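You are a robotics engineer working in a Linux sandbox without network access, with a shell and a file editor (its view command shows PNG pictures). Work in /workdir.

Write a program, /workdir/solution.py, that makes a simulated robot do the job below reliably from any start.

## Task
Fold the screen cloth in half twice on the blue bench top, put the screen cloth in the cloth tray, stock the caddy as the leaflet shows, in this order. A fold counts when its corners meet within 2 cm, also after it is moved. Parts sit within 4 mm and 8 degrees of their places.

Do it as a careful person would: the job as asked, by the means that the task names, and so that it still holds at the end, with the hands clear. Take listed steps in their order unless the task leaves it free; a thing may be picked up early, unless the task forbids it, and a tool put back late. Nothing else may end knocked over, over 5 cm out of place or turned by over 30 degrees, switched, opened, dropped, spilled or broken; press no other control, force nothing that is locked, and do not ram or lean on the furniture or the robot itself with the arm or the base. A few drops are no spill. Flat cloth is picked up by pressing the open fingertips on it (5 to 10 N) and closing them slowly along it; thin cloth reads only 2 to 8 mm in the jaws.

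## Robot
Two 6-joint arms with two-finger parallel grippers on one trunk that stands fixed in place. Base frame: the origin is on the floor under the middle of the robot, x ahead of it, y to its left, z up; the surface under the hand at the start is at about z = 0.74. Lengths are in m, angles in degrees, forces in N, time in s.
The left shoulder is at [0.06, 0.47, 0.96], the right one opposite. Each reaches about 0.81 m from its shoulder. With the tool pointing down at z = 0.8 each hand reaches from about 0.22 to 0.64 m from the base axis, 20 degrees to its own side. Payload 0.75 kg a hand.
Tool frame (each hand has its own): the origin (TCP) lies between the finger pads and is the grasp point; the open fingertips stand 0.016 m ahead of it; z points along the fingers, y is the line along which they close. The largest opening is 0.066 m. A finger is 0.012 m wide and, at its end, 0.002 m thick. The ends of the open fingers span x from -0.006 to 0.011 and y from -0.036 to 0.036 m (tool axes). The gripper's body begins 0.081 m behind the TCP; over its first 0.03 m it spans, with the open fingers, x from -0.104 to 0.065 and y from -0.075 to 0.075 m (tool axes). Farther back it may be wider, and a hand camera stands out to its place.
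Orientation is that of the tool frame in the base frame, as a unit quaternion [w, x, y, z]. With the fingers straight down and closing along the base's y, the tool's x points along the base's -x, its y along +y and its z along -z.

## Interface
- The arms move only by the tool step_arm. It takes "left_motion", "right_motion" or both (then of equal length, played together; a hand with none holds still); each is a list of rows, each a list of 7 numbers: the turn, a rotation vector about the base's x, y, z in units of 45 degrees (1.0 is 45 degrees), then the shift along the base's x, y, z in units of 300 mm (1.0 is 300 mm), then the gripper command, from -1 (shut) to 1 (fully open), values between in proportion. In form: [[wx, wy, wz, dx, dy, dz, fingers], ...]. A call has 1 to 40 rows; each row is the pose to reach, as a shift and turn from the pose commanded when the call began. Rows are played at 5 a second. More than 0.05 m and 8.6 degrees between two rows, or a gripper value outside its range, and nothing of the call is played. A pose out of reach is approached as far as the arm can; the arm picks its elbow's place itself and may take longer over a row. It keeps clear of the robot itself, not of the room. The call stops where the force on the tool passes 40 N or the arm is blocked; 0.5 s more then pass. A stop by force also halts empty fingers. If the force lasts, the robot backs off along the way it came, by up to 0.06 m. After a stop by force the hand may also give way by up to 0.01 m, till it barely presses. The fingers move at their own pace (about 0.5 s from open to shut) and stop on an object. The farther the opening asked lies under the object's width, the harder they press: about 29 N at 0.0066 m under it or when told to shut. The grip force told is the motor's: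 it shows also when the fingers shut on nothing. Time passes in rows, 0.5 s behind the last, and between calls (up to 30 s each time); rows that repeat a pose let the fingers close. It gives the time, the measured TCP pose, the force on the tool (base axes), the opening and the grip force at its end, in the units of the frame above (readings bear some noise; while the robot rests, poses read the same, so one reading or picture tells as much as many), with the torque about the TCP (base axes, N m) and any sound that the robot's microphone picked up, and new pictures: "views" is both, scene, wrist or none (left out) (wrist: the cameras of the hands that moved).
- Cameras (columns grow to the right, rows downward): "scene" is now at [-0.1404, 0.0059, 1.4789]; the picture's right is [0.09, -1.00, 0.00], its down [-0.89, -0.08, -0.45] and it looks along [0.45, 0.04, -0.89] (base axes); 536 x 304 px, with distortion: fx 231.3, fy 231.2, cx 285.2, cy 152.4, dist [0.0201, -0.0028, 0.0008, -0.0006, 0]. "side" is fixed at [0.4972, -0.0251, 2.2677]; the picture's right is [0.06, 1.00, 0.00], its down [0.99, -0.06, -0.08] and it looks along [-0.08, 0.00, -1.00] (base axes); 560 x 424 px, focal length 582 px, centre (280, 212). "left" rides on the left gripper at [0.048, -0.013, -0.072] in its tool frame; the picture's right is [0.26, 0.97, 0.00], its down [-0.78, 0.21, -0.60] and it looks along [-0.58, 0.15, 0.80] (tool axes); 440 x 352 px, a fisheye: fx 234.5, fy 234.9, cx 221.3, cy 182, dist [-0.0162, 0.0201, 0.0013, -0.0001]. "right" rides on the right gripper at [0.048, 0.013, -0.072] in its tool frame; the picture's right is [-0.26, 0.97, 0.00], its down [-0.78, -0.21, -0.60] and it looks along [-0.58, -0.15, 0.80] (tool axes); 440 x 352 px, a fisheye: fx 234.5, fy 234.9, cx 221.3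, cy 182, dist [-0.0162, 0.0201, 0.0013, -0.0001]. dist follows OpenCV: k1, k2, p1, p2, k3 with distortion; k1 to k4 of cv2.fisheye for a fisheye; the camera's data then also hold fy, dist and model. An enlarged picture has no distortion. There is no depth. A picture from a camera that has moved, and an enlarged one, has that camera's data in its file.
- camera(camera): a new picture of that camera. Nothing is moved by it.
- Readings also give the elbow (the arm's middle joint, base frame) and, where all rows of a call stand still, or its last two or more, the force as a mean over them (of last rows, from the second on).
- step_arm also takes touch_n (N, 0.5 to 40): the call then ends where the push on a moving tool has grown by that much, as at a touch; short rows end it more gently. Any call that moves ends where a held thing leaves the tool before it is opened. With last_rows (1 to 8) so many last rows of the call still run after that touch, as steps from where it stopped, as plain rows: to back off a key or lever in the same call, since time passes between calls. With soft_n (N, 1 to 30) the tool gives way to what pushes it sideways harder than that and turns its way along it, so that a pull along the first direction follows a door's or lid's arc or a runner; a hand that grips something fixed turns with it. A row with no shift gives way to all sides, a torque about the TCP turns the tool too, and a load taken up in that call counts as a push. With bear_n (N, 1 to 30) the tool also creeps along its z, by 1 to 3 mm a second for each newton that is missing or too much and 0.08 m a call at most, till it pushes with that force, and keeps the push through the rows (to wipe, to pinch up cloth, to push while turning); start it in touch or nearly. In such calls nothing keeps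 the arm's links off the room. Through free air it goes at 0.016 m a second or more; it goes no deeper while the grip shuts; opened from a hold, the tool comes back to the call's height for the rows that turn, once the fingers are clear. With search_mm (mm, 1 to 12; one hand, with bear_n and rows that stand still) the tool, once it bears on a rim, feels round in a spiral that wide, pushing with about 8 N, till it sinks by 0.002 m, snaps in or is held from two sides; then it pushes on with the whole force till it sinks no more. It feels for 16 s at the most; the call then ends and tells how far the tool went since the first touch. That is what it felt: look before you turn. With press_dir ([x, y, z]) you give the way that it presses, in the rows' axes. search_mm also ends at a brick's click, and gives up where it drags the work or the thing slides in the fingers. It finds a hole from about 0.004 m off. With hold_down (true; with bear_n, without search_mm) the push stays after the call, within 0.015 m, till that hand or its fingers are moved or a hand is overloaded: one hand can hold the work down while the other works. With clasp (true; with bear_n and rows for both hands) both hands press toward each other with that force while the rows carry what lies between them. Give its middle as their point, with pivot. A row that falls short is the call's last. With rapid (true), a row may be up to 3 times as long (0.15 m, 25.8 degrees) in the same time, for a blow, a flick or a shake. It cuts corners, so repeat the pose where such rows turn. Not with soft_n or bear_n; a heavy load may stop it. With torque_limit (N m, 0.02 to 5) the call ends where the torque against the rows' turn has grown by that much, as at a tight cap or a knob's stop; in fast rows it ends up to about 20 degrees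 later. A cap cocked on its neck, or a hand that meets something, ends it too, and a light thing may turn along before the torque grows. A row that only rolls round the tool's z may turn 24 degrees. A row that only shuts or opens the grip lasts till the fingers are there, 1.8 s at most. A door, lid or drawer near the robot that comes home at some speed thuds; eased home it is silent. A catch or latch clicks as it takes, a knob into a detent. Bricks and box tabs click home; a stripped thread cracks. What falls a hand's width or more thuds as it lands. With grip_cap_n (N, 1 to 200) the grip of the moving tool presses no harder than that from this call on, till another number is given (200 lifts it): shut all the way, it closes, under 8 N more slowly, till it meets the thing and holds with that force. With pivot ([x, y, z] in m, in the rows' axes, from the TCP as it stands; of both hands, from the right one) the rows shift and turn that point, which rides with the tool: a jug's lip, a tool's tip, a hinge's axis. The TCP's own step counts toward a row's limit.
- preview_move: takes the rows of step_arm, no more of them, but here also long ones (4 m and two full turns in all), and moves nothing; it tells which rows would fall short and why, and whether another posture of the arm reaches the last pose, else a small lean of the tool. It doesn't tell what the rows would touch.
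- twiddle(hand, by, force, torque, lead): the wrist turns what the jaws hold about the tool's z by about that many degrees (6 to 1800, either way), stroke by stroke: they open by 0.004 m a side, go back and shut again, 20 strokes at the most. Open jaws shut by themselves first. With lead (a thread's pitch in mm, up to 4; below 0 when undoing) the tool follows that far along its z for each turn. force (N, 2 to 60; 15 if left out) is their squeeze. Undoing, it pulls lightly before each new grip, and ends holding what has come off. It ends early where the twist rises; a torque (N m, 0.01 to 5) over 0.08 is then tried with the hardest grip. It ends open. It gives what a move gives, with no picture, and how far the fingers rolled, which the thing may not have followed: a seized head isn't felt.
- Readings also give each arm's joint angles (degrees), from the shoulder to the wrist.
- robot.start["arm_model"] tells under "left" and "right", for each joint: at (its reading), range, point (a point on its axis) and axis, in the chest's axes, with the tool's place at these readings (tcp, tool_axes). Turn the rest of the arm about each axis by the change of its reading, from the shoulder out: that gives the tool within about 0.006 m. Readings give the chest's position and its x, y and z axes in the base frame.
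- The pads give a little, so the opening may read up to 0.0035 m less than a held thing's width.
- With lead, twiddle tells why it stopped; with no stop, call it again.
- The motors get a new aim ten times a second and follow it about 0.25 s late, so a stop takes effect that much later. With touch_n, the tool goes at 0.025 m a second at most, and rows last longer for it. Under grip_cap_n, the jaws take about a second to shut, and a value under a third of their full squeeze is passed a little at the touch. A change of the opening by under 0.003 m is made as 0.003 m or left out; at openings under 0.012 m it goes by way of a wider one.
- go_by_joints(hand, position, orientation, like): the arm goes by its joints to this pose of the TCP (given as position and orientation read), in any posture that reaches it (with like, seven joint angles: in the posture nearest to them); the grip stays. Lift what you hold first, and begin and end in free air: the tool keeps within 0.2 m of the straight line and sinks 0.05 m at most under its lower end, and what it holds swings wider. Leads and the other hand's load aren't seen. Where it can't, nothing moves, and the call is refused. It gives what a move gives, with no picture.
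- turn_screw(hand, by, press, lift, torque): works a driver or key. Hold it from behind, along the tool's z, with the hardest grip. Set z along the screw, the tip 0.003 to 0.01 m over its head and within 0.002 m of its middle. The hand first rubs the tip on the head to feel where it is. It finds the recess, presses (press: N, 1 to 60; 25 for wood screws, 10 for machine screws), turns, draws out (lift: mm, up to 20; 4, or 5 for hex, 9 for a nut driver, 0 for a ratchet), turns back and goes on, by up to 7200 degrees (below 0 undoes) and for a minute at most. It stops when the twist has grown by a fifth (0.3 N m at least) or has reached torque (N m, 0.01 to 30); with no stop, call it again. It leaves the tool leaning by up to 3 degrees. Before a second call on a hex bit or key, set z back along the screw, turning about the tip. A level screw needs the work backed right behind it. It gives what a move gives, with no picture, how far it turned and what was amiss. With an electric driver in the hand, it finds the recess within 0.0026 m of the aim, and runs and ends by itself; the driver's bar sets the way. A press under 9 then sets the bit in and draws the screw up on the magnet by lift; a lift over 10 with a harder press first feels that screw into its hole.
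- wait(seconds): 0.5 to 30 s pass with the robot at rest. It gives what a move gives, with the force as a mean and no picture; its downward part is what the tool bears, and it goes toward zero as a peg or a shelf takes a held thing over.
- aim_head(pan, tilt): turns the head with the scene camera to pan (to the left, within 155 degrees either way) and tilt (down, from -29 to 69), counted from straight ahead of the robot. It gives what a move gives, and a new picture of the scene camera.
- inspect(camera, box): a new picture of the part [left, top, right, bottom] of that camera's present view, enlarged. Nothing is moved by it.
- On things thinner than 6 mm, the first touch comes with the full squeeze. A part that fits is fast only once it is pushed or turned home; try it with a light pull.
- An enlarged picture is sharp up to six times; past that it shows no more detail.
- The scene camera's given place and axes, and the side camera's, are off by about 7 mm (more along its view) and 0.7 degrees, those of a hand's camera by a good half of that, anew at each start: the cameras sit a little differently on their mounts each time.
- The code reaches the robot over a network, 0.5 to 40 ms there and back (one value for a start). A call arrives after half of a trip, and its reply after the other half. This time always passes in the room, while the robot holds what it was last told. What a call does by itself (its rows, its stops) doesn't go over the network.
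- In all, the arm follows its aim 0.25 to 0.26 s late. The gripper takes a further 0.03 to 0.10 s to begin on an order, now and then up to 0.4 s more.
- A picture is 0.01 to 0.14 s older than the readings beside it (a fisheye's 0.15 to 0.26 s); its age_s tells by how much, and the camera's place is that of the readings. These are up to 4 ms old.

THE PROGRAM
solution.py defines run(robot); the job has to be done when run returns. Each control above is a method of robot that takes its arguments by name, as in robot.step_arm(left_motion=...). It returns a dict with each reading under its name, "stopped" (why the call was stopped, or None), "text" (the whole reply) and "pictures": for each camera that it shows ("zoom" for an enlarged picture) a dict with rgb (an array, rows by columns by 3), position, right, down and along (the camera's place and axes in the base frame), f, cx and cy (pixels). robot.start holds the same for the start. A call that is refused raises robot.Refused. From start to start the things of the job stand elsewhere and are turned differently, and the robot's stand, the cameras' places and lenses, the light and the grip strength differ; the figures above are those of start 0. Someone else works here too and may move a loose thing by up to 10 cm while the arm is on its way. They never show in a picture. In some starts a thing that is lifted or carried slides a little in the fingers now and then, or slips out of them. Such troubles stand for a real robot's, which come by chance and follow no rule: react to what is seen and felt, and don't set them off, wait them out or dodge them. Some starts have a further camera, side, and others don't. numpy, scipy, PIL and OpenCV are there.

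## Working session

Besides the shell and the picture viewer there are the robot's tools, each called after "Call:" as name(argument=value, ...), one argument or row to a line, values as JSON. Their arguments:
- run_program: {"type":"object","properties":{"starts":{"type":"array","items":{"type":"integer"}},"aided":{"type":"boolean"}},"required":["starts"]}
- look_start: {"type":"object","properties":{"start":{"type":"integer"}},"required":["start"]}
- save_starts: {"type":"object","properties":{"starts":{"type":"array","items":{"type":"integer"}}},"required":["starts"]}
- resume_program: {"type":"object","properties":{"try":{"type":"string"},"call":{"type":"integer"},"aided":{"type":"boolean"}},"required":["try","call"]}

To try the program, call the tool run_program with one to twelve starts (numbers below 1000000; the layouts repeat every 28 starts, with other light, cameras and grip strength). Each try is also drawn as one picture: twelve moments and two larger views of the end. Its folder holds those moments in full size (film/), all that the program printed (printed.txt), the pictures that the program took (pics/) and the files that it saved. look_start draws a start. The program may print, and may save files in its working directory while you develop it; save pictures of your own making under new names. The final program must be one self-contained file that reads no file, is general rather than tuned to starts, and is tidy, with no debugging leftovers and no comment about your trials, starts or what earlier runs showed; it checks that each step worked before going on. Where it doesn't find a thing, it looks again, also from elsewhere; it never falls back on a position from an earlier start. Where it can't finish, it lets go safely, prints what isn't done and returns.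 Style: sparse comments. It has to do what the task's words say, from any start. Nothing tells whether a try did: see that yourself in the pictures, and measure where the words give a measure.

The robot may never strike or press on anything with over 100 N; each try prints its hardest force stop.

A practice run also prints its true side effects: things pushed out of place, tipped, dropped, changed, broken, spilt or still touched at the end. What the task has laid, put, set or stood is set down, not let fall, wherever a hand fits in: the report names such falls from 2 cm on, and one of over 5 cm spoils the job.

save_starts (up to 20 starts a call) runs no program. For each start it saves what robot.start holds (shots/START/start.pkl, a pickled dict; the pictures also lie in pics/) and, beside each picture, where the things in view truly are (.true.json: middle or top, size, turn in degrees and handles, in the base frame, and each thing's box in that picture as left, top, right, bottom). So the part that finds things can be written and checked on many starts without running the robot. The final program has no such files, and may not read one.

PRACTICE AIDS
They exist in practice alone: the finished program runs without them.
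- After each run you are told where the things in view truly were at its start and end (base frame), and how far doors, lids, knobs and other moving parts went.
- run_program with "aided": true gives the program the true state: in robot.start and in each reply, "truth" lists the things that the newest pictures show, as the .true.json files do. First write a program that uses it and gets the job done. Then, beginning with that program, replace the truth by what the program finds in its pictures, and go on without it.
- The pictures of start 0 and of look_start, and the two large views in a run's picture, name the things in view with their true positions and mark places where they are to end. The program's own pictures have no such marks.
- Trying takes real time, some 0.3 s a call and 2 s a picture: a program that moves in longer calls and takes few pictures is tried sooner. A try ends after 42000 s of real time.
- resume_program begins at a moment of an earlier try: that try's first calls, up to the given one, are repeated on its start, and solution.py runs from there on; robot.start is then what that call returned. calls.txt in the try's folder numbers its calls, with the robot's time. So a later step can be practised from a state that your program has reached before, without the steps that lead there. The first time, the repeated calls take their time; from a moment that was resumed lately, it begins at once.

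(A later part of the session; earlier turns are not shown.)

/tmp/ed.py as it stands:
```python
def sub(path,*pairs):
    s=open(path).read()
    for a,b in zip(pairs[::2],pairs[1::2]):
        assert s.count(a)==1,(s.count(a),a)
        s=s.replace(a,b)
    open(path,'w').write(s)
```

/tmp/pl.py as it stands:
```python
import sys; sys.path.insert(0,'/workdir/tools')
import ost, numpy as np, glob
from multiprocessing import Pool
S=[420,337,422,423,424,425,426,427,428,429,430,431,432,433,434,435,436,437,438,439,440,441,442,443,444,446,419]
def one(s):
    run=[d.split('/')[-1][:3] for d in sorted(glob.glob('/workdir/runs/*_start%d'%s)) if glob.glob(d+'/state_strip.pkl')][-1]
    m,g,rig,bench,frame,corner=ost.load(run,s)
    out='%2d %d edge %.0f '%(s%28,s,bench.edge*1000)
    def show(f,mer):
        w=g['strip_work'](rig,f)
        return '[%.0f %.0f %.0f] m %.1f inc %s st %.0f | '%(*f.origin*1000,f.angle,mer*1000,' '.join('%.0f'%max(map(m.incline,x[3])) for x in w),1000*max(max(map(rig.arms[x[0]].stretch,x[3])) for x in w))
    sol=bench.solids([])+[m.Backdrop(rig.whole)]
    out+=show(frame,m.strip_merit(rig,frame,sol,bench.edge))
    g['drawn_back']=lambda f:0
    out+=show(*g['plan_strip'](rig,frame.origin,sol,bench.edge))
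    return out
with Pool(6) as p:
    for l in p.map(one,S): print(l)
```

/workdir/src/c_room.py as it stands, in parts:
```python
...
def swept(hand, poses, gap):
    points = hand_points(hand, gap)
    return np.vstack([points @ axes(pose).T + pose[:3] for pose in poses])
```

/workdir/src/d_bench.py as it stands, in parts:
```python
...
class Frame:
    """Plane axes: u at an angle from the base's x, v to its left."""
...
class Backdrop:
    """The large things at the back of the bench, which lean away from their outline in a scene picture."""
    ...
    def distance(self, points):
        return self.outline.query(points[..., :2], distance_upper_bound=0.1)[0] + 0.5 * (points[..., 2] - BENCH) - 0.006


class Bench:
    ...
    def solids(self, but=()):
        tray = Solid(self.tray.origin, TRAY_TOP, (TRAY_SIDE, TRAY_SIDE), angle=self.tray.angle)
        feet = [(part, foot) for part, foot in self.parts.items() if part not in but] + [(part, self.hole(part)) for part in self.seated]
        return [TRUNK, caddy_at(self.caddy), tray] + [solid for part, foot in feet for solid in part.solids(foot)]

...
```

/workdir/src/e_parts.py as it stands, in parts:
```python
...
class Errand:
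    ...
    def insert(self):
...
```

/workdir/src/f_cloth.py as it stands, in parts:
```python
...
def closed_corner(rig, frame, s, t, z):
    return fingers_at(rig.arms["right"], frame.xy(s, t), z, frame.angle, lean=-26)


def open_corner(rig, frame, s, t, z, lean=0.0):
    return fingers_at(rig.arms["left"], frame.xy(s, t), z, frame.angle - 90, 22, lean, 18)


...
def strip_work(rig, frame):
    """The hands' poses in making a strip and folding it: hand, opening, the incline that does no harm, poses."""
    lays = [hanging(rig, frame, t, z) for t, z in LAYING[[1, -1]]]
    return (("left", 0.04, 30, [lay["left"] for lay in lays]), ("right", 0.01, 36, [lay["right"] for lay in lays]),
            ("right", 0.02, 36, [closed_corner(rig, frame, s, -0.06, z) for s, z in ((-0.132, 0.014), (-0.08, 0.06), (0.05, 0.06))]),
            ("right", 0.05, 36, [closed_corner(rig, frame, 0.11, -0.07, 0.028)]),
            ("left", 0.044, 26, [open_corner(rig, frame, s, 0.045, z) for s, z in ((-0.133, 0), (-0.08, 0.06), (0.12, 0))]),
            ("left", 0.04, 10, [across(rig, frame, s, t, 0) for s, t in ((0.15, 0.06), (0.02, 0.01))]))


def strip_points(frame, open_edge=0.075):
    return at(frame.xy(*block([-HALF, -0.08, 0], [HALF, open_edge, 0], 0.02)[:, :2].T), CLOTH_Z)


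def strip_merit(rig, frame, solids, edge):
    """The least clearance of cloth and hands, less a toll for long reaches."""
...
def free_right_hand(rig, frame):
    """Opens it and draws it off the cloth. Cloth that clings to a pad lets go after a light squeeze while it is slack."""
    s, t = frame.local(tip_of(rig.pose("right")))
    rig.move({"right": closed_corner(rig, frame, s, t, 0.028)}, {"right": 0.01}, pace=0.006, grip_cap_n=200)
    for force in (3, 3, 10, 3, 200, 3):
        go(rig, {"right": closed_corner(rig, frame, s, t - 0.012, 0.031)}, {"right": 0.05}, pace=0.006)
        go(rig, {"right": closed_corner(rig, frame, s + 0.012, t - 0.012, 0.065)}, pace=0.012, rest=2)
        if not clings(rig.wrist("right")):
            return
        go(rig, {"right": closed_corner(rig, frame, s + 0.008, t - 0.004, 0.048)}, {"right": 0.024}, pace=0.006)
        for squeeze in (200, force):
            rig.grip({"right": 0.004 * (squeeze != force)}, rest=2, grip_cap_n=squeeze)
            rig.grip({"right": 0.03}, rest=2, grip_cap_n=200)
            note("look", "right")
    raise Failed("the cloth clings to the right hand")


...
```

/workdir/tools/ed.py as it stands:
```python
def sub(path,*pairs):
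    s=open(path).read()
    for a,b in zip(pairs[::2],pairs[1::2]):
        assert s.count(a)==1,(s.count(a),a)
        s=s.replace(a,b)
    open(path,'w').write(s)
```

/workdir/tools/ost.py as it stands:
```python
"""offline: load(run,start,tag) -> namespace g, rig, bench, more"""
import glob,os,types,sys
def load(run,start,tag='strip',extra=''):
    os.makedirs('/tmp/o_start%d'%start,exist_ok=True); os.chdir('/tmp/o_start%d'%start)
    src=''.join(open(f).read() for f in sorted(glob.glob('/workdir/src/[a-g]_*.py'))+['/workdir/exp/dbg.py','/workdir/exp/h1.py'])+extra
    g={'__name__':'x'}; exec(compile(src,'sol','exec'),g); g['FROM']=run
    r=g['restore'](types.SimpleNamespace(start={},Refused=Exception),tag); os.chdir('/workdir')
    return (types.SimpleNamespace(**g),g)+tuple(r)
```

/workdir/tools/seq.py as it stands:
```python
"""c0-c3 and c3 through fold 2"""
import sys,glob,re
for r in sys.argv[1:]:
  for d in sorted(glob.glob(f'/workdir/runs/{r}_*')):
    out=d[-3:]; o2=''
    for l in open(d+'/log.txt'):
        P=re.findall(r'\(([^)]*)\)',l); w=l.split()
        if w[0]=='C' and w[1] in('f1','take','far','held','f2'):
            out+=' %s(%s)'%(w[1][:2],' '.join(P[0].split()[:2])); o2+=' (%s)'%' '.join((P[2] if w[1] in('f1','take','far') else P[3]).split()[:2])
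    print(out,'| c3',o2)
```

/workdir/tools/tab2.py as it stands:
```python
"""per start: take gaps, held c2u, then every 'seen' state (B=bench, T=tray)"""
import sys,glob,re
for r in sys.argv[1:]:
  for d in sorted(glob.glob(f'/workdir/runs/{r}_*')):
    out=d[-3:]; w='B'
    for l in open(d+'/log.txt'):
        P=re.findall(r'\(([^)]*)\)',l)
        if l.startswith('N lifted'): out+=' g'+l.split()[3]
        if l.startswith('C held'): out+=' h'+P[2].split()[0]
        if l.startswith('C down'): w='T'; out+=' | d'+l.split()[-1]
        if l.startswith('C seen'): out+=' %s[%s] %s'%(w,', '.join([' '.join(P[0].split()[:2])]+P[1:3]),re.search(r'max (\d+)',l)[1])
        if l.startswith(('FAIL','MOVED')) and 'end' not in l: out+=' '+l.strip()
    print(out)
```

Call:
run_program(
  starts=[459,460,463,465,358,424,426,430,431,441],
  aided=true,
)

```text
start 459: the program ran to its end; ended at 135 s after 70 calls; force stops 0; side effects: none; picture: runs/226_start459/film.png
truly, at the start (base frame, m): screen cloth middle [0.395, 0.195, 0.741], its own corners [[0.235, 0.333, 0.741], [0.256, 0.036, 0.741], [0.554, 0.062, 0.742], [0.531, 0.35, 0.741]], 100% lying open; blue bench top top [0.535, 0.175, 0.74], turned -90.0 degrees; cloth tray inside top [0.385, 0.51, 0.744], turned -90.0 degrees; cleaning caddy middle [0.422, -0.049, 0.754], turned -177.0 degrees; solvent bottle middle [0.464, -0.297, 0.793], turned -41.0 degrees; screen spray middle [0.249, -0.109, 0.794], turned -102.0 degrees; finger cot tube middle [0.285, -0.393, 0.775], turned -169.0 degrees; air blower middle [0.25, -0.183, 0.794], turned -151.0 degrees; swab tube middle [0.261, -0.28, 0.783], turned -174.0 degrees; lens brush middle [0.224, -0.006, 0.78], turned 94.0 degrees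; inspection torch middle [0.389, -0.315, 0.782], turned -103.0 degrees; sticker tub middle [0.361, -0.199, 0.769], turned 160.0 degrees; cloth tray middle [0.385, 0.51, 0.752], turned -90.0 degrees
truly, at the end (base frame, m): screen cloth middle [0.4, 0.122, 0.742], its own corners [[0.544, 0.204, 0.741], [0.247, 0.175, 0.743], [0.243, 0.171, 0.741], [0.54, 0.196, 0.741]], 51% lying open; blue bench top top [0.535, 0.175, 0.74], turned -90.0 degrees; cloth tray inside top [0.385, 0.51, 0.744], turned -90.0 degrees; cleaning caddy middle [0.422, -0.049, 0.754], turned -177.0 degrees; solvent bottle middle [0.464, -0.297, 0.793], turned -41.0 degrees; screen spray middle [0.249, -0.109, 0.794], turned -102.0 degrees; finger cot tube middle [0.285, -0.393, 0.775], turned -169.0 degrees; air blower middle [0.25, -0.183, 0.794], turned -151.0 degrees; swab tube middle [0.261, -0.28, 0.783], turned -174.0 degrees; lens brush middle [0.224, -0.006, 0.78], turned 94.0 degrees; inspection torch middle [0.389, -0.315, 0.782], turned -103.0 degrees; sticker tub middle [0.361, -0.199, 0.769], turned 160.0 degrees; cloth tray middle [0.385, 0.51, 0.752], turned -90.0 degrees; red lead middle [0.342, -0.765, 0.742]; red power plug middle [0.49, -0.73, 0.745], turned -90.0 degrees; red usb plug middle [0.488, -0.8, 0.744], turned -90.0 degrees
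Stopped: end. Not done: x.

start 460: the program ran to its end; ended at 273 s after 187 calls; force stops 0; side effects: none; picture: runs/226_start460/film.png
truly, at the start (base frame, m): screen cloth middle [0.349, 0.152, 0.741], its own corners [[0.192, 0.293, 0.741], [0.207, -0.004, 0.741], [0.505, 0.016, 0.742], [0.488, 0.304, 0.741]], 100% lying open; blue bench top top [0.535, 0.125, 0.74], turned -90.0 degrees; cloth tray inside top [0.385, 0.46, 0.744], turned -90.0 degrees; cleaning caddy middle [0.508, -0.132, 0.754], turned -95.0 degrees; solvent bottle middle [0.233, -0.319, 0.793], turned -108.0 degrees; screen spray middle [0.429, -0.371, 0.794], turned -19.0 degrees; finger cot tube middle [0.327, -0.307, 0.775], turned -68.0 degrees; air blower middle [0.236, -0.238, 0.794], turned 32.0 degrees; swab tube middle [0.372, -0.219, 0.783], turned -176.0 degrees; lens brush middle [0.336, -0.16, 0.78], turned -105.0 degrees; inspection torch middle [0.222, -0.15, 0.782], turned -155.0 degrees; sticker tub middle [0.344, -0.044, 0.769], turned -70.0 degrees; leaflet middle [0.711, -0.135, 0.873], turned -91.0 degrees; cloth tray middle [0.385, 0.46, 0.752], turned -90.0 degrees
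truly, at the end (base frame, m): screen cloth middle [0.385, 0.477, 0.748], its own corners [[0.456, 0.409, 0.747], [0.454, 0.407, 0.754], [0.458, 0.422, 0.753], [0.452, 0.412, 0.745]], 27% lying open; blue bench top top [0.535, 0.125, 0.74], turned -90.0 degrees; cloth tray inside top [0.385, 0.46, 0.744], turned -90.0 degrees; cleaning caddy middle [0.508, -0.132, 0.754], turned -95.0 degrees; solvent bottle middle [0.233, -0.319, 0.793], turned -108.0 degrees; screen spray middle [0.429, -0.371, 0.794], turned -19.0 degrees; finger cot tube middle [0.327, -0.307, 0.775], turned -68.0 degrees; air blower middle [0.236, -0.238, 0.794], turned 32.0 degrees; swab tube middle [0.372, -0.219, 0.783], turned -176.0 degrees; lens brush middle [0.336, -0.16, 0.78], turned -105.0 degrees; inspection torch middle [0.222, -0.15, 0.782], turned -155.0 degrees; sticker tub middle [0.344, -0.044, 0.769], turned -70.0 degrees; cloth tray middle [0.385, 0.46, 0.752], turned -90.0 degrees; red lead middle [0.342, -0.815, 0.742]; red power plug middle [0.49, -0.78, 0.745], turned -90.0 degrees; red usb plug middle [0.488, -0.85, 0.744], turned -90.0 degrees
Stopped: end. Not done: x.

start 463: the program ran to its end; ended at 368 s after 281 calls; force stops 0; side effects: none; picture: runs/226_start463/film.png
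truly, at the start (base frame, m): screen cloth middle [0.467, 0.057, 0.741], its own corners [[0.309, 0.198, 0.741], [0.325, -0.099, 0.741], [0.623, -0.078, 0.742], [0.606, 0.21, 0.741]], 100% lying open; blue bench top top [0.585, 0.025, 0.74], turned -90.0 degrees; cloth tray inside top [0.435, 0.36, 0.744], turned -90.0 degrees; cleaning caddy middle [0.585, -0.282, 0.754], turned -89.0 degrees; solvent bottle middle [0.546, -0.467, 0.793], turned 120.0 degrees; screen spray middle [0.347, -0.14, 0.794], turned -118.0 degrees; finger cot tube middle [0.433, -0.196, 0.775], turned -109.0 degrees; air blower middle [0.339, -0.456, 0.794], turned -77.0 degrees; swab tube middle [0.383, -0.323, 0.783], turned 75.0 degrees; lens brush middle [0.282, -0.281, 0.78], turned -89.0 degrees; inspection torch middle [0.331, -0.317, 0.782], turned 164.0 degrees; sticker tub middle [0.282, -0.205, 0.769], turned 43.0 degrees
truly, at the end (base frame, m): screen cloth middle [0.448, 0.359, 0.749], its own corners [[0.536, 0.323, 0.748], [0.536, 0.313, 0.747], [0.537, 0.317, 0.749], [0.516, 0.304, 0.745]], 26% lying open; blue bench top top [0.585, 0.025, 0.74], turned -90.0 degrees; cloth tray inside top [0.435, 0.36, 0.744], turned -90.0 degrees; cleaning caddy middle [0.585, -0.282, 0.754], turned -89.0 degrees; solvent bottle middle [0.546, -0.467, 0.793], turned 120.0 degrees; screen spray middle [0.347, -0.14, 0.794], turned -118.0 degrees; finger cot tube middle [0.433, -0.196, 0.775], turned -109.0 degrees; air blower middle [0.339, -0.456, 0.794], turned -77.0 degrees; swab tube middle [0.383, -0.323, 0.783], turned 75.0 degrees; lens brush middle [0.282, -0.281, 0.78], turned -89.0 degrees; inspection torch middle [0.331, -0.317, 0.782], turned 164.0 degrees; sticker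 tub middle [0.282, -0.205, 0.769], turned 43.0 degrees; cloth tray middle [0.435, 0.36, 0.752], turned -90.0 degrees; red lead middle [0.392, -0.915, 0.742]
Stopped: end. Not done: x.

start 465: the program ran to its end; ended at 241 s after 161 calls; force stops 0; side effects: none; picture: runs/226_start465/film.png
truly, at the start (base frame, m): screen cloth middle [0.397, 0.068, 0.741], its own corners [[0.251, 0.221, 0.741], [0.243, -0.077, 0.741], [0.542, -0.08, 0.742], [0.548, 0.209, 0.741]], 100% lying open; blue bench top top [0.535, 0.025, 0.74], turned -90.0 degrees; cloth tray inside top [0.385, 0.36, 0.744], turned -90.0 degrees; cleaning caddy middle [0.518, -0.411, 0.754], turned -89.0 degrees; solvent bottle middle [0.387, -0.519, 0.793], turned 156.0 degrees; screen spray middle [0.293, -0.296, 0.794], turned 68.0 degrees; finger cot tube middle [0.39, -0.396, 0.775], turned -9.0 degrees; air blower middle [0.233, -0.199, 0.794], turned 111.0 degrees; swab tube middle [0.442, -0.143, 0.783], turned 63.0 degrees; lens brush middle [0.293, -0.406, 0.78], turned -78.0 degrees; inspection torch middle [0.352, -0.225, 0.782], turned -46.0 degrees; sticker tub middle [0.233, -0.339, 0.769], turned -1.0 degrees; cloth tray middle [0.385, 0.36, 0.752], turned -90.0 degrees
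truly, at the end (base frame, m): screen cloth middle [0.377, 0.384, 0.748], its own corners [[0.448, 0.312, 0.747], [0.441, 0.309, 0.758], [0.441, 0.314, 0.76], [0.443, 0.315, 0.745]], 26% lying open; blue bench top top [0.535, 0.025, 0.74], turned -90.0 degrees; cloth tray inside top [0.385, 0.36, 0.744], turned -90.0 degrees; cleaning caddy middle [0.518, -0.411, 0.754], turned -89.0 degrees; solvent bottle middle [0.387, -0.519, 0.793], turned 156.0 degrees; screen spray middle [0.293, -0.296, 0.794], turned 68.0 degrees; finger cot tube middle [0.39, -0.396, 0.775], turned -9.0 degrees; air blower middle [0.233, -0.199, 0.794], turned 111.0 degrees; swab tube middle [0.442, -0.143, 0.783], turned 63.0 degrees; lens brush middle [0.293, -0.406, 0.78], turned -78.0 degrees; inspection torch middle [0.352, -0.225, 0.782], turned -46.0 degrees; sticker tub middle [0.233, -0.339, 0.769], turned -1.0 degrees; cloth tray middle [0.385, 0.36, 0.752], turned -90.0 degrees; red lead middle [0.342, -0.915, 0.742]; red power plug middle [0.49, -0.88, 0.745], turned -90.0 degrees
Stopped: end. Not done: x.

start 358: the program ran to its end; ended at 345 s after 244 calls; force stops 0; side effects: none; picture: runs/226_start358/film.png
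truly, at the start (base frame, m): screen cloth middle [0.412, 0.011, 0.741], its own corners [[0.261, 0.159, 0.741], [0.263, -0.139, 0.741], [0.562, -0.132, 0.742], [0.558, 0.157, 0.741]], 99% lying open; blue bench top top [0.585, -0.025, 0.74], turned -90.0 degrees; cloth tray inside top [0.435, 0.31, 0.744], turned -90.0 degrees; cleaning caddy middle [0.577, -0.285, 0.754], turned -97.0 degrees; solvent bottle middle [0.511, -0.472, 0.793], turned 170.0 degrees; screen spray middle [0.366, -0.189, 0.794], turned -3.0 degrees; finger cot tube middle [0.316, -0.332, 0.775], turned 171.0 degrees; air blower middle [0.382, -0.336, 0.794], turned 148.0 degrees; swab tube middle [0.463, -0.348, 0.783], turned 85.0 degrees; lens brush middle [0.313, -0.475, 0.78], turned 7.0 degrees; inspection torch middle [0.297, -0.263, 0.782], turned -175.0 degrees; sticker tub middle [0.367, -0.267, 0.769], turned 161.0 degrees; cloth tray middle [0.435, 0.31, 0.752], turned -90.0 degrees
truly, at the end (base frame, m): screen cloth middle [0.445, 0.334, 0.748], its own corners [[0.509, 0.263, 0.745], [0.506, 0.26, 0.746], [0.515, 0.266, 0.749], [0.498, 0.264, 0.745]], 27% lying open; blue bench top top [0.585, -0.025, 0.74], turned -90.0 degrees; cloth tray inside top [0.435, 0.31, 0.744], turned -90.0 degrees; cleaning caddy middle [0.577, -0.285, 0.754], turned -97.0 degrees; solvent bottle middle [0.511, -0.472, 0.793], turned 170.0 degrees; screen spray middle [0.406, -0.424, 0.794], turned -38.0 degrees; finger cot tube middle [0.316, -0.332, 0.775], turned 171.0 degrees; air blower middle [0.382, -0.336, 0.794], turned 148.0 degrees; swab tube middle [0.463, -0.348, 0.783], turned 85.0 degrees; lens brush middle [0.313, -0.475, 0.78], turned 7.0 degrees; inspection torch middle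 [0.297, -0.263, 0.782], turned -175.0 degrees; sticker tub middle [0.367, -0.267, 0.769], turned 161.0 degrees; cloth tray middle [0.435, 0.31, 0.752], turned -90.0 degrees
Stopped: end. Not done: x.

start 424: the program ran to its end; ended at 294 s after 180 calls; force stops 0; side effects: none; picture: runs/226_start424/film.png
truly, at the start (base frame, m): screen cloth middle [0.408, 0.162, 0.741], its own corners [[0.249, 0.301, 0.741], [0.268, 0.004, 0.741], [0.566, 0.028, 0.742], [0.545, 0.316, 0.741]], 100% lying open; blue bench top top [0.535, 0.125, 0.74], turned -90.0 degrees; cloth tray inside top [0.385, 0.46, 0.744], turned -90.0 degrees; cleaning caddy middle [0.465, -0.237, 0.754], turned -92.0 degrees; solvent bottle middle [0.212, -0.112, 0.793], turned -21.0 degrees; screen spray middle [0.48, -0.032, 0.794], turned -90.0 degrees; finger cot tube middle [0.293, -0.414, 0.775], turned 147.0 degrees; air blower middle [0.338, -0.203, 0.794], turned -84.0 degrees; swab tube middle [0.289, -0.329, 0.783], turned 60.0 degrees; lens brush middle [0.314, -0.14, 0.78], turned -93.0 degrees; inspection torch middle [0.256, -0.038, 0.782], turned 156.0 degrees; sticker tub middle [0.225, -0.371, 0.769], turned -43.0 degrees; leaflet middle [0.702, -0.089, 0.873], turned -78.0 degrees; cloth tray middle [0.385, 0.46, 0.752], turned -90.0 degrees
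truly, at the end (base frame, m): screen cloth middle [0.381, 0.477, 0.748], its own corners [[0.451, 0.404, 0.747], [0.446, 0.404, 0.757], [0.445, 0.408, 0.76], [0.446, 0.407, 0.745]], 26% lying open; blue bench top top [0.535, 0.125, 0.74], turned -90.0 degrees; cloth tray inside top [0.385, 0.46, 0.744], turned -90.0 degrees; cleaning caddy middle [0.465, -0.237, 0.754], turned -92.0 degrees; solvent bottle middle [0.212, -0.112, 0.793], turned -21.0 degrees; screen spray middle [0.571, -0.416, 0.794], turned -130.0 degrees; finger cot tube middle [0.293, -0.414, 0.775], turned 147.0 degrees; air blower middle [0.338, -0.203, 0.794], turned -84.0 degrees; swab tube middle [0.289, -0.329, 0.783], turned 60.0 degrees; lens brush middle [0.314, -0.14, 0.78], turned -93.0 degrees; inspection torch middle [0.384, -0.432, 0.782], turned 99.0 degrees; sticker tub middle [0.225, -0.371, 0.769], turned -43.0 degrees; cloth tray middle [0.385, 0.46, 0.752], turned -90.0 degrees; red lead middle [0.342, -0.815, 0.742]; red power plug middle [0.49, -0.78, 0.745], turned -90.0 degrees; red usb plug middle [0.488, -0.85, 0.744], turned -90.0 degrees
Stopped: end. Not done: x.

start 426: the program ran to its end; ended at 275 s after 182 calls; force stops 0; side effects: none; picture: runs/226_start426/film.png
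truly, at the start (base frame, m): screen cloth middle [0.444, 0.119, 0.741], its own corners [[0.29, 0.264, 0.741], [0.299, -0.034, 0.741], [0.597, -0.02, 0.742], [0.587, 0.268, 0.741]], 100% lying open; blue bench top top [0.585, 0.075, 0.74], turned -90.0 degrees; cloth tray inside top [0.435, 0.41, 0.744], turned -90.0 degrees; cleaning caddy middle [0.524, -0.254, 0.754], turned -99.0 degrees; solvent bottle middle [0.371, -0.22, 0.793], turned -8.0 degrees; screen spray middle [0.424, -0.088, 0.794], turned -69.0 degrees; finger cot tube middle [0.331, -0.1, 0.775], turned 79.0 degrees; air blower middle [0.31, -0.399, 0.794], turned 13.0 degrees; swab tube middle [0.398, -0.156, 0.783], turned -130.0 degrees; lens brush middle [0.26, -0.294, 0.78], turned 160.0 degrees; inspection torch middle [0.283, -0.069, 0.782], turned -93.0 degrees; sticker tub middle [0.288, -0.167, 0.769], turned 164.0 degrees; leaflet middle [0.778, -0.099, 0.873], turned -98.0 degrees
truly, at the end (base frame, m): screen cloth middle [0.432, 0.416, 0.748], its own corners [[0.502, 0.344, 0.746], [0.5, 0.34, 0.757], [0.502, 0.355, 0.76], [0.495, 0.346, 0.745]], 26% lying open; blue bench top top [0.585, 0.075, 0.74], turned -90.0 degrees; cloth tray inside top [0.435, 0.41, 0.744], turned -90.0 degrees; cleaning caddy middle [0.503, -0.273, 0.754], turned -99.0 degrees; solvent bottle middle [0.371, -0.22, 0.793], turned -8.0 degrees; screen spray middle [0.362, -0.317, 0.794], turned -89.0 degrees; finger cot tube middle [0.331, -0.1, 0.775], turned 79.0 degrees; air blower middle [0.31, -0.399, 0.794], turned 13.0 degrees; swab tube middle [0.398, -0.156, 0.783], turned -130.0 degrees; lens brush middle [0.26, -0.294, 0.78], turned 160.0 degrees; inspection torch middle [0.283, -0.069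, 0.782], turned -93.0 degrees; sticker tub middle [0.288, -0.167, 0.769], turned 164.0 degrees; cloth tray middle [0.435, 0.41, 0.752], turned -90.0 degrees; red lead middle [0.392, -0.865, 0.742]; red power plug middle [0.54, -0.83, 0.745], turned -90.0 degrees
Stopped: end. Not done: x.

start 430: the program ran to its end; ended at 235 s after 157 calls; force stops 0; side effects: none; picture: runs/226_start430/film.png
truly, at the start (base frame, m): screen cloth middle [0.427, 0.119, 0.741], its own corners [[0.254, 0.241, 0.741], [0.304, -0.053, 0.741], [0.598, 0.002, 0.742], [0.548, 0.286, 0.741]], 100% lying open; blue bench top top [0.585, 0.075, 0.74], turned -90.0 degrees; cloth tray inside top [0.435, 0.41, 0.744], turned -90.0 degrees; cleaning caddy middle [0.546, -0.3, 0.754], turned 111.0 degrees; solvent bottle middle [0.306, -0.212, 0.793], turned 126.0 degrees; screen spray middle [0.442, -0.128, 0.794], turned 157.0 degrees; finger cot tube middle [0.386, -0.201, 0.775], turned 99.0 degrees; air blower middle [0.305, -0.398, 0.794], turned 1.0 degrees; swab tube middle [0.361, -0.3, 0.783], turned -80.0 degrees; lens brush middle [0.324, -0.114, 0.78], turned -101.0 degrees; inspection torch middle [0.319, -0.469, 0.782], turned -78.0 degrees; sticker tub middle [0.269, -0.044, 0.769], turned -130.0 degrees
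truly, at the end (base frame, m): screen cloth middle [0.429, 0.435, 0.748], its own corners [[0.497, 0.361, 0.746], [0.491, 0.354, 0.749], [0.492, 0.364, 0.76], [0.491, 0.365, 0.745]], 26% lying open; blue bench top top [0.585, 0.075, 0.74], turned -90.0 degrees; cloth tray inside top [0.435, 0.41, 0.744], turned -90.0 degrees; cleaning caddy middle [0.546, -0.3, 0.754], turned 111.0 degrees; solvent bottle middle [0.306, -0.212, 0.793], turned 126.0 degrees; screen spray middle [0.442, -0.128, 0.794], turned 157.0 degrees; finger cot tube middle [0.386, -0.201, 0.775], turned 99.0 degrees; air blower middle [0.305, -0.398, 0.794], turned 1.0 degrees; swab tube middle [0.361, -0.3, 0.783], turned -80.0 degrees; lens brush middle [0.324, -0.114, 0.78], turned -101.0 degrees; inspection torch middle [0.319, -0.469, 0.782], turned -78.0 degrees; sticker tub middle [0.269, -0.044, 0.769], turned -130.0 degrees; cloth tray middle [0.435, 0.41, 0.752], turned -90.0 degrees; red lead middle [0.392, -0.865, 0.742]; red power plug middle [0.54, -0.83, 0.745], turned -90.0 degrees
Stopped: end. Not done: x.

start 431: the program ran to its end; ended at 133 s after 69 calls; force stops 0; side effects: none; picture: runs/226_start431/film.png
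truly, at the start (base frame, m): screen cloth middle [0.395, 0.195, 0.741], its own corners [[0.235, 0.333, 0.741], [0.256, 0.036, 0.741], [0.554, 0.062, 0.742], [0.531, 0.35, 0.741]], 100% lying open; blue bench top top [0.535, 0.175, 0.74], turned -90.0 degrees; cloth tray inside top [0.385, 0.51, 0.744], turned -90.0 degrees; cleaning caddy middle [0.422, -0.049, 0.754], turned -177.0 degrees; solvent bottle middle [0.464, -0.297, 0.793], turned -41.0 degrees; screen spray middle [0.249, -0.109, 0.794], turned -102.0 degrees; finger cot tube middle [0.285, -0.393, 0.775], turned -169.0 degrees; air blower middle [0.25, -0.183, 0.794], turned -151.0 degrees; swab tube middle [0.261, -0.28, 0.783], turned -174.0 degrees; lens brush middle [0.224, -0.006, 0.78], turned 94.0 degrees; inspection torch middle [0.389, -0.315, 0.782], turned -103.0 degrees; sticker tub middle [0.361, -0.199, 0.769], turned 160.0 degrees; cloth tray middle [0.385, 0.51, 0.752], turned -90.0 degrees; leaflet middle [0.702, -0.071, 0.873], turned -94.0 degrees; pack of surface wipes middle [0.805, 0.375, 0.766], turned -93.0 degrees
truly, at the end (base frame, m): screen cloth middle [0.397, 0.121, 0.742], its own corners [[0.543, 0.201, 0.741], [0.245, 0.181, 0.743], [0.243, 0.176, 0.741], [0.54, 0.193, 0.741]], 51% lying open; blue bench top top [0.535, 0.175, 0.74], turned -90.0 degrees; cloth tray inside top [0.385, 0.51, 0.744], turned -90.0 degrees; cleaning caddy middle [0.422, -0.049, 0.754], turned -177.0 degrees; solvent bottle middle [0.464, -0.297, 0.793], turned -41.0 degrees; screen spray middle [0.249, -0.109, 0.794], turned -102.0 degrees; finger cot tube middle [0.285, -0.393, 0.775], turned -169.0 degrees; air blower middle [0.25, -0.183, 0.794], turned -151.0 degrees; swab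 tube middle [0.261, -0.28, 0.783], turned -174.0 degrees; lens brush middle [0.224, -0.006, 0.78], turned 94.0 degrees; inspection torch middle [0.389, -0.315, 0.782], turned -103.0 degrees; sticker tub middle [0.361, -0.199, 0.769], turned 160.0 degrees; cloth tray middle [0.385, 0.51, 0.752], turned -90.0 degrees; red lead middle [0.342, -0.765, 0.742]; red power plug middle [0.49, -0.73, 0.745], turned -90.0 degrees; red usb plug middle [0.488, -0.8, 0.744], turned -90.0 degrees
Stopped: end. Not done: x.

start 441: the program ran to its end; ended at 313 s after 200 calls; force stops 0; side effects: none; picture: runs/226_start441/film.png
truly, at the start (base frame, m): screen cloth middle [0.412, 0.213, 0.741], its own corners [[0.248, 0.346, 0.741], [0.278, 0.05, 0.741], [0.575, 0.085, 0.742], [0.544, 0.372, 0.741]], 100% lying open; blue bench top top [0.535, 0.175, 0.74], turned -90.0 degrees; cloth tray inside top [0.385, 0.51, 0.744], turned -90.0 degrees; cleaning caddy middle [0.525, -0.125, 0.754], turned -81.0 degrees; solvent bottle middle [0.397, -0.008, 0.793], turned 28.0 degrees; screen spray middle [0.332, -0.146, 0.794], turned 57.0 degrees; finger cot tube middle [0.352, -0.213, 0.775], turned 65.0 degrees; air blower middle [0.218, -0.168, 0.794], turned -100.0 degrees; swab tube middle [0.283, -0.286, 0.783], turned 72.0 degrees; lens brush middle [0.307, -0.069, 0.78], turned -36.0 degrees; inspection torch middle [0.294, -0.206, 0.782], turned -155.0 degrees; sticker tub middle [0.247, -0.035, 0.769], turned 18.0 degrees; leaflet middle [0.728, -0.11, 0.873], turned -92.0 degrees
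truly, at the end (base frame, m): screen cloth middle [0.385, 0.521, 0.748], its own corners [[0.458, 0.451, 0.746], [0.455, 0.448, 0.757], [0.455, 0.461, 0.76], [0.452, 0.453, 0.745]], 26% lying open; blue bench top top [0.535, 0.175, 0.74], turned -90.0 degrees; cloth tray inside top [0.385, 0.51, 0.744], turned -90.0 degrees; cleaning caddy middle [0.525, -0.125, 0.754], turned -81.0 degrees; solvent bottle middle [0.391, -0.295, 0.793], turned 2.0 degrees; screen spray middle [0.332, -0.146, 0.794], turned 57.0 degrees; finger cot tube middle [0.352, -0.213, 0.775], turned 65.0 degrees; air blower middle [0.218, -0.168, 0.794], turned -100.0 degrees; swab tube middle [0.283, -0.286, 0.783], turned 72.0 degrees; lens brush middle [0.307, -0.069, 0.78], turned -36.0 degrees; inspection torch middle [0.294, -0.206, 0.782], turned -155.0 degrees; sticker tub middle [0.318, -0.371, 0.769], turned 23.0 degrees; cloth tray middle [0.385, 0.51, 0.752], turned -90.0 degrees; red lead middle [0.342, -0.765, 0.742]; red power plug middle [0.49, -0.73, 0.745], turned -90.0 degrees; red usb plug middle [0.488, -0.8, 0.744], turned -90.0 degrees
Stopped: end. Not done: x.
```

```bash
cd /workdir && python3 tools/tab2.py 226; python3 tools/seq.py 226; for d in runs/226_*; do echo ${d: -3} $(grep -h "N closed\|N firm\|N again\|N lifted\|STOP\|SHORT" $d/log.txt | cut -d' ' -f2,4-6 | cut -c1-60) $(grep -c "N plan" $d/log.txt) $(grep "N plan" $d/log.txt | tail -1 | cut -d' ' -f4-); done
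```

```text
358 g3.4 h-37 B[-2 12, 7 9 5, -6 6 15] 17 | d10.3 T[1 10, 5 7 5, -10 8 15] 20 T[3 9, 7 5 4, -10 15 15] 23 T[1 11, 4 8 1, -2 17 4] 18
424 g7.5 h-32 B[2 9, 5 4 11, 0 -1 15] 17 | d4.1 T[3 5, 3 0 12, -1 -1 15] 15
426 MOVED call 37 cleaning caddy [0.524, -0.254, 0.754] [0.508, -0.268, 0.754] g6.1 h-32 B[2 9, 12 6 12, 3 2 16] 18 | d10.3 T[2 7, 6 5 12, -9 7 15] 19
430 g3.3 h-31 B[1 9, 10 4 3, 2 -2 15] 18 | d3.9 T[4 6, 11 0 4, 1 1 15] 15
431 FAILED #64 an arm was held up on its way
441 g6.9 h-33 B[1 9, 7 5 12, 1 1 15] 16 | d9.7 T[2 6, 5 3 12, -8 3 15] 17
459 FAILED #65 an arm was held up on its way
460 g4.2 h-30 B[2 7, 8 3 13, 3 -4 17] 19 | d10.2 T[3 5, 5 2 11, -9 3 15] 18 T[3 4, 5 2 9, -10 6 8] 16
463 g10.8 g3.6 h-44 B[-9 26, -9 15 17, -18 10 14] 27 B[-7 26, -8 16 17, -18 19 10] 28 | d4.5 T[-20 27, -24 21 14, -37 26 4] 45 T[-20 24, -19 22 6, -17 24 8] 31 T[-19 20, -9 20 2, -13 21 4] 28
465 g5.9 h-31 B[2 9, 7 3 13, 2 -3 16] 19 | d3.5 T[3 5, 6 -2 13, 1 -2 15] 15
358 f1(4 8) f1(-0 11) ta(-1 12) fa(-1 12) he(-3 12) f2(-2 12) | c3  (146 54) (146 55) (146 55) (146 55) (146 55) (146 55)
424 f1(5 8) f1(2 9) ta(2 9) fa(2 9) he(3 8) f2(3 9) | c3  (146 60) (144 62) (144 62) (144 62) (145 62) (145 62)
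426 f1(1 9) f1(0 9) ta(0 9) fa(0 9) he(2 9) f2(2 9) | c3  (149 57) (148 59) (148 59) (148 59) (148 58) (148 58)
430 f1(6 6) f1(4 7) ta(1 9) fa(1 9) he(1 9) f2(1 9) | c3  (146 63) (145 63) (144 64) (144 64) (144 64) (144 64)
431 f1(4 8) | c3  (147 62)
441 f1(3 8) f1(2 8) ta(1 9) fa(1 9) he(1 9) f2(1 9) | c3  (146 59) (146 60) (145 61) (145 61) (145 61) (145 61)
459 f1(5 8) | c3  (146 61)
460 f1(4 6) f1(3 6) ta(2 7) fa(2 7) he(2 8) f2(2 7) | c3  (147 63) (144 66) (144 66) (144 66) (144 66) (144 66)
463 f1(3 7) f1(2 8) f1(2 8) ta(-11 26) fa(-11 25) he(-10 26) f2(-9 26) | c3  (146 63) (145 64) (145 64) (145 64) (144 65) (144 65) (144 65)
465 f1(4 8) f1(2 9) ta(2 9) fa(2 9) he(2 9) f2(2 9) | c3  (149 61) (146 64) (146 64) (146 64) (146 64) (146 64)
358 closed 11.8 firm 3.4 lifted 3.4 0.0 2 [411. 67.9] 0.0 16.2 []
424 closed 7.3 lifted 7.5 0.0 2 [411. 84.5] -1.6 19.0 []
426 call stopped in row closed 6.1 lifted 6.1 0.0 2 [407. 130.] -4.4 8.5 []
430 closed 3.3 lifted 3.3 0.0 1 [396. 86.] -3.2 5.2 []
431 call out of 1 [396. 124.] 4.2 -3.5 []
441 call stopped in row closed 6.9 lifted 6.9 0.0 2 [400. 137.6] 0.0 3.5 []
459 call out of 1 [400. 121.2] 6.0 -2.9 []
460 closed 9.3 firm 3.9 lifted 4.2 0.0 1 [392. 114.2] -3.2 3.0 []
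463 closed 12.6 firm 10.8 again 10.5 lifted 10.8 1.0 closed 11.4 firm 3.3 lifted 3.6 0.0 1 [407. 87.5] -3.2 19.3 []
465 call stopped in row closed 5.9 lifted 5.9 0.0 1 [411. 91.4] 0.0 19.0 []
```

```bash
cd /workdir; tail -7 runs/226_start431/log.txt | cut -c1-300 | head -6; grep -n -B4 -A6 "MOVED" runs/226_start426/log.txt | cut -c1-200; grep "C far\|SAVE" runs/226_start463/log.txt; head -12 exp/e67.py
```

```text
C f1 #59 (4 8 0) (2 5 2) c3,c2 (147 62) (-151 67) [-150.7   72.6] [152.3  71. ] [nan 2.1]
N near #62 [-151.5   72. ]
SAVE strip 63
SHORT call 64  out of reach, approached as far as the arm can: row 5 (row 5: the arm would meet the robot's body; short by 0.004 m and 0.0 degrees)
FAILED #64 an arm was held up on its way
FAILED #64 end
3-N plan #34 [407. 130.] -4.4 8.4 ['screen spray']
4-N --- #34 screen spray [45.9  0. ] 12.0 12.0
5-P stand #36 [ 0.6 -0.6  0. ] 0.61 0.78 
6-N others #36 0.78/1 0.42/38 0.33/145 0.47/2 0.35/95 0.38/128 0.31/162 0.66/2
7:MOVED call 37 cleaning caddy [0.524, -0.254, 0.754] [0.508, -0.268, 0.754]
8-P down #38 [ 0.6  1.3 -1.8] 0.73 
9-N gap #40 30.0 17.7
10-P held #42 [ 2.   0.2 -0.4] [0.7 0.1] 53 53 55 39 40 43 34 36 34 true [-175.1  -66.7] z100 t1
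11-N plan #51 [407. 130.] -4.4 8.5 []
12-N down #61 [0.6 0.5] [-1.3  2.6]
13-STOP call 63 stopped in row 1 (left hand): the held thing left the tool; the commanded pose is now the measured one
SAVE strip 61
SAVE strip 81
C far #99 (-11 25 -1) (1 8 6) c3,c2 (144 65) (34 60) [150.   70.8] [136.9  88.3]
SAVE packet 167
SAVE tray 192
FROM='184' if START<388 else '185' if START<401 else '190' if START<413 else '198'
import re
def logged(prefix,k=-1):
    l=[l for l in open('/workdir/runs/%s_start%d/log.txt'%(FROM,START)) if l.startswith(prefix)][k]
    return [np.array(x.split(),float)/1000 for x in re.findall(r'\[([^\]]*)\]',l)]
def emulate(rig,stations):
    for h in stations[0]:
        P=np.array([rig.arms[h].unwound(s[h]) for s in stations]); P=np.vstack([np.linspace(a,b,12) for a,b in zip(P[:-1],P[1:])])
        arm=rig.arms[h]; last=rig.rows(h,P)[0][-1]; arm.aim=(arm.aim[0]+last[3:6],turn(last[:3])@arm.aim[1]); arm.order=0.0
def run(robot):
    rig,bench,frame,near=restore(robot,'strip'); held=frame.local(tip_of(rig.pose('right'))); t=near[1]-INSET
    rig.reading.update({k:v for k,v in robot.start.items() if k!='pictures'})
```

```bash
cd /workdir && cat > /tmp/pl2.py <<'EOF'
import sys; sys.path.insert(0,'/workdir/tools')
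import ost, numpy as np, glob
m,g,rig,bench,frame,corner=ost.load('226',431)
sol=bench.solids([])+[m.Backdrop(rig.whole)]
names=['trunk','caddy','tray']+[p.name.split()[-1] for p,f in bench.parts.items() for _ in p.solids(f)]+['back']
def cl(P):
    d=[s.distance(P).min() for s in sol]; k=int(np.argmin(d)); return '%s %.0f'%(names[k],d[k]*1000)
def show(x,y,a):
    f=m.Frame([x/1000,y/1000],a); w=g['strip_work'](rig,f)
    print([x,y,a],'m %.1f'%(1000*m.strip_merit(rig,f,sol,bench.edge)),'cloth',cl(m.strip_points(f)),'hang',cl(m.strip_points(f,0.132)),'|',', '.join('%s i%.0f'%(cl(m.swept(h,p,gap)),max(map(m.incline,p))) for h,gap,_,p in w))
show(396,124,4.2); show(419,154,17)
for x in (405,412,420,430):
    best=max(((m.strip_merit(rig,m.Frame([x/1000,y/1000],a),sol,bench.edge),y,a) for y in range(110,170,5) for a in range(-4,26,3)))
    show(x,*best[1:])
print(bench.caddy)
EOF
python3 /tmp/pl2.py
```

```text
[396, 124, 4.2] m -4.0 cloth caddy 26 hang caddy 26 | caddy 26 i15, brush 24 i42, caddy 11 i30, caddy -3 i39, trunk -2 i22, back 70 i0
[419, 154, 17] m -71.6 cloth caddy 23 hang caddy 23 | back 54 i11, caddy 35 i41, caddy 6 i48, caddy -16 i75, trunk 5 i22, tray 97 i0
[405, 120, 5] m -6.3 cloth caddy 20 hang caddy 20 | caddy 24 i18, brush 29 i40, caddy 4 i31, caddy -5 i41, trunk 6 i22, back 63 i0
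[412, 115, 2] m -7.7 cloth caddy 17 hang caddy 17 | caddy 15 i20, brush 31 i42, caddy 4 i28, caddy -6 i38, trunk 18 i22, back 46 i0
[420, 125, 2] m -9.6 cloth caddy 26 hang caddy 26 | caddy 23 i20, caddy 40 i45, caddy 11 i32, caddy -6 i42, trunk 26 i22, back 47 i0
[430, 110, 5] m -9.0 cloth caddy 8 hang caddy 8 | caddy 25 i24, caddy 20 i39, caddy -1 i33, caddy -5 i44, trunk 31 i22, back 41 i5
[  0.4203  -0.0459 183.    ]
```

```bash
cd /workdir && cat > /tmp/e1.py <<'EOF'
import sys; sys.path.insert(0,'/workdir/tools')
from ed import sub
sub('/workdir/src/f_cloth.py',
'closed_corner(rig, frame, 0.11, -0.07, 0.028)','closed_corner(rig, frame, 0.102, -0.074, 0.037)',
'''("left", 0.044, 26, [open_corner(rig, frame, s, 0.045, z) for s, z in ((-0.133, 0), (-0.08, 0.06), (0.12, 0))]),''',
'''("left", 0.04, 26, [open_corner(rig, frame, s, 0.056, z) for s, z in ((-0.142, 0), (-0.08, 0.06), (0.13, 0))]),''',
'closed_corner(rig, frame, s, t - 0.012, 0.031)','closed_corner(rig, frame, s, t - 0.012, 0.038)')
EOF
python3 /tmp/e1.py; sed -i "s/g\['drawn_back'\]=lambda f:0/pass/; s/^    out+=show(frame.*//" /tmp/pl.py; python3 /tmp/pl.py; python3 /tmp/pl2.py
```

```text
 0 420 edge 238 [418 92 -2] m 18.7 inc 23 40 26 32 22 8 st 581 | 
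 1 337 edge 236 [430 112 4] m 14.4 inc 28 40 33 42 22 15 st 582 | 
 2 422 edge 236 [419 73 0] m 12.9 inc 29 36 26 31 22 18 st 582 | 
 3 423 edge 238 [418 69 -2] m 15.9 inc 27 35 26 28 22 14 st 582 | 
 4 424 edge 236 [415 88 -3] m 17.0 inc 22 44 26 33 22 8 st 582 | 
 5 425 edge 278 [438 78 3] m 7.1 inc 31 36 31 39 22 18 st 582 | 
 6 426 edge 238 [415 134 -3] m 7.6 inc 15 55 34 40 22 0 st 582 | 
 7 427 edge 236 [426 63 3] m 14.3 inc 29 31 26 33 22 14 st 582 | 
 8 428 edge 236 [426 111 3] m 17.6 inc 24 42 31 38 22 9 st 582 | 
 9 429 edge 236 [422 103 2] m 17.8 inc 24 40 28 36 22 8 st 582 | 
10 430 edge 236 [400 86 -4] m 4.5 inc 20 42 26 27 22 3 st 582 | 
11 431 edge 236 [411 124 4] m 0.5 inc 19 42 32 39 22 0 st 582 | 
12 432 edge 236 [411 121 0] m 7.4 inc 19 45 30 36 22 0 st 581 | 
13 433 edge 236 [415 115 -4] m 14.9 inc 20 48 27 34 22 9 st 581 | 
14 434 edge 236 [422 112 0] m 17.6 inc 23 44 30 37 22 9 st 581 | 
15 435 edge 238 [426 90 2] m 18.7 inc 24 38 28 35 22 8 st 582 | 
16 436 edge 236 [426 107 3] m 17.4 inc 25 40 31 38 22 12 st 582 | 
17 437 edge 236 [418 91 -2] m 18.2 inc 24 40 26 32 22 10 st 581 | 
18 438 edge 236 [422 93 0] m 17.7 inc 24 42 30 37 22 10 st 581 | 
19 439 edge 240 [415 103 -4] m 17.7 inc 22 44 26 31 22 8 st 582 | 
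20 440 edge 236 [418 99 -2] m 18.3 inc 24 40 26 32 22 10 st 581 | 
21 441 edge 236 [412 135 -1] m 7.0 inc 15 51 31 37 22 0 st 581 | 
22 442 edge 236 [418 68 0] m 14.9 inc 28 33 26 31 22 14 st 582 | 
23 443 edge 236 [419 118 -1] m 14.8 inc 20 48 31 37 22 3 st 580 | 
24 444 edge 236 [419 93 -1] m 18.2 inc 24 40 27 34 22 11 st 581 | 
26 446 edge 290 [448 101 4] m 11.3 inc 28 40 35 44 22 15 st 582 | 
27 419 edge 236 [426 96 3] m 17.8 inc 25 39 31 38 22 11 st 582 | 
[396, 124, 4.2] m -11.4 cloth caddy 26 hang caddy 26 | caddy 26 i15, brush 24 i42, caddy 11 i30, caddy 4 i37, trunk -10 i22, back 70 i0
[419, 154, 17] m -43.4 cloth caddy 23 hang caddy 23 | back 54 i11, caddy 35 i41, caddy 6 i48, caddy -8 i68, trunk -7 i22, tray 97 i0
[405, 130, 2] m -1.6 cloth caddy 32 hang caddy 32 | caddy 27 i17, trunk 32 i46, caddy 13 i31, caddy 4 i37, trunk 2 i22, back 61 i0
[412, 120, 5] m 0.0 cloth caddy 20 hang caddy 20 | caddy 24 i19, caddy 30 i40, caddy 4 i32, caddy 1 i39, trunk 3 i22, back 58 i0
[420, 120, 5] m -2.2 cloth caddy 19 hang caddy 19 | caddy 26 i21, caddy 30 i42, caddy 4 i33, caddy 0 i42, trunk 11 i22, back 52 i0
[430, 125, 2] m -4.9 cloth back 24 hang back 24 | caddy 27 i22, caddy 40 i47, caddy 11 i33, caddy -0 i42, trunk 27 i22, back 43 i5
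[  0.4203  -0.0459 183.    ]
```

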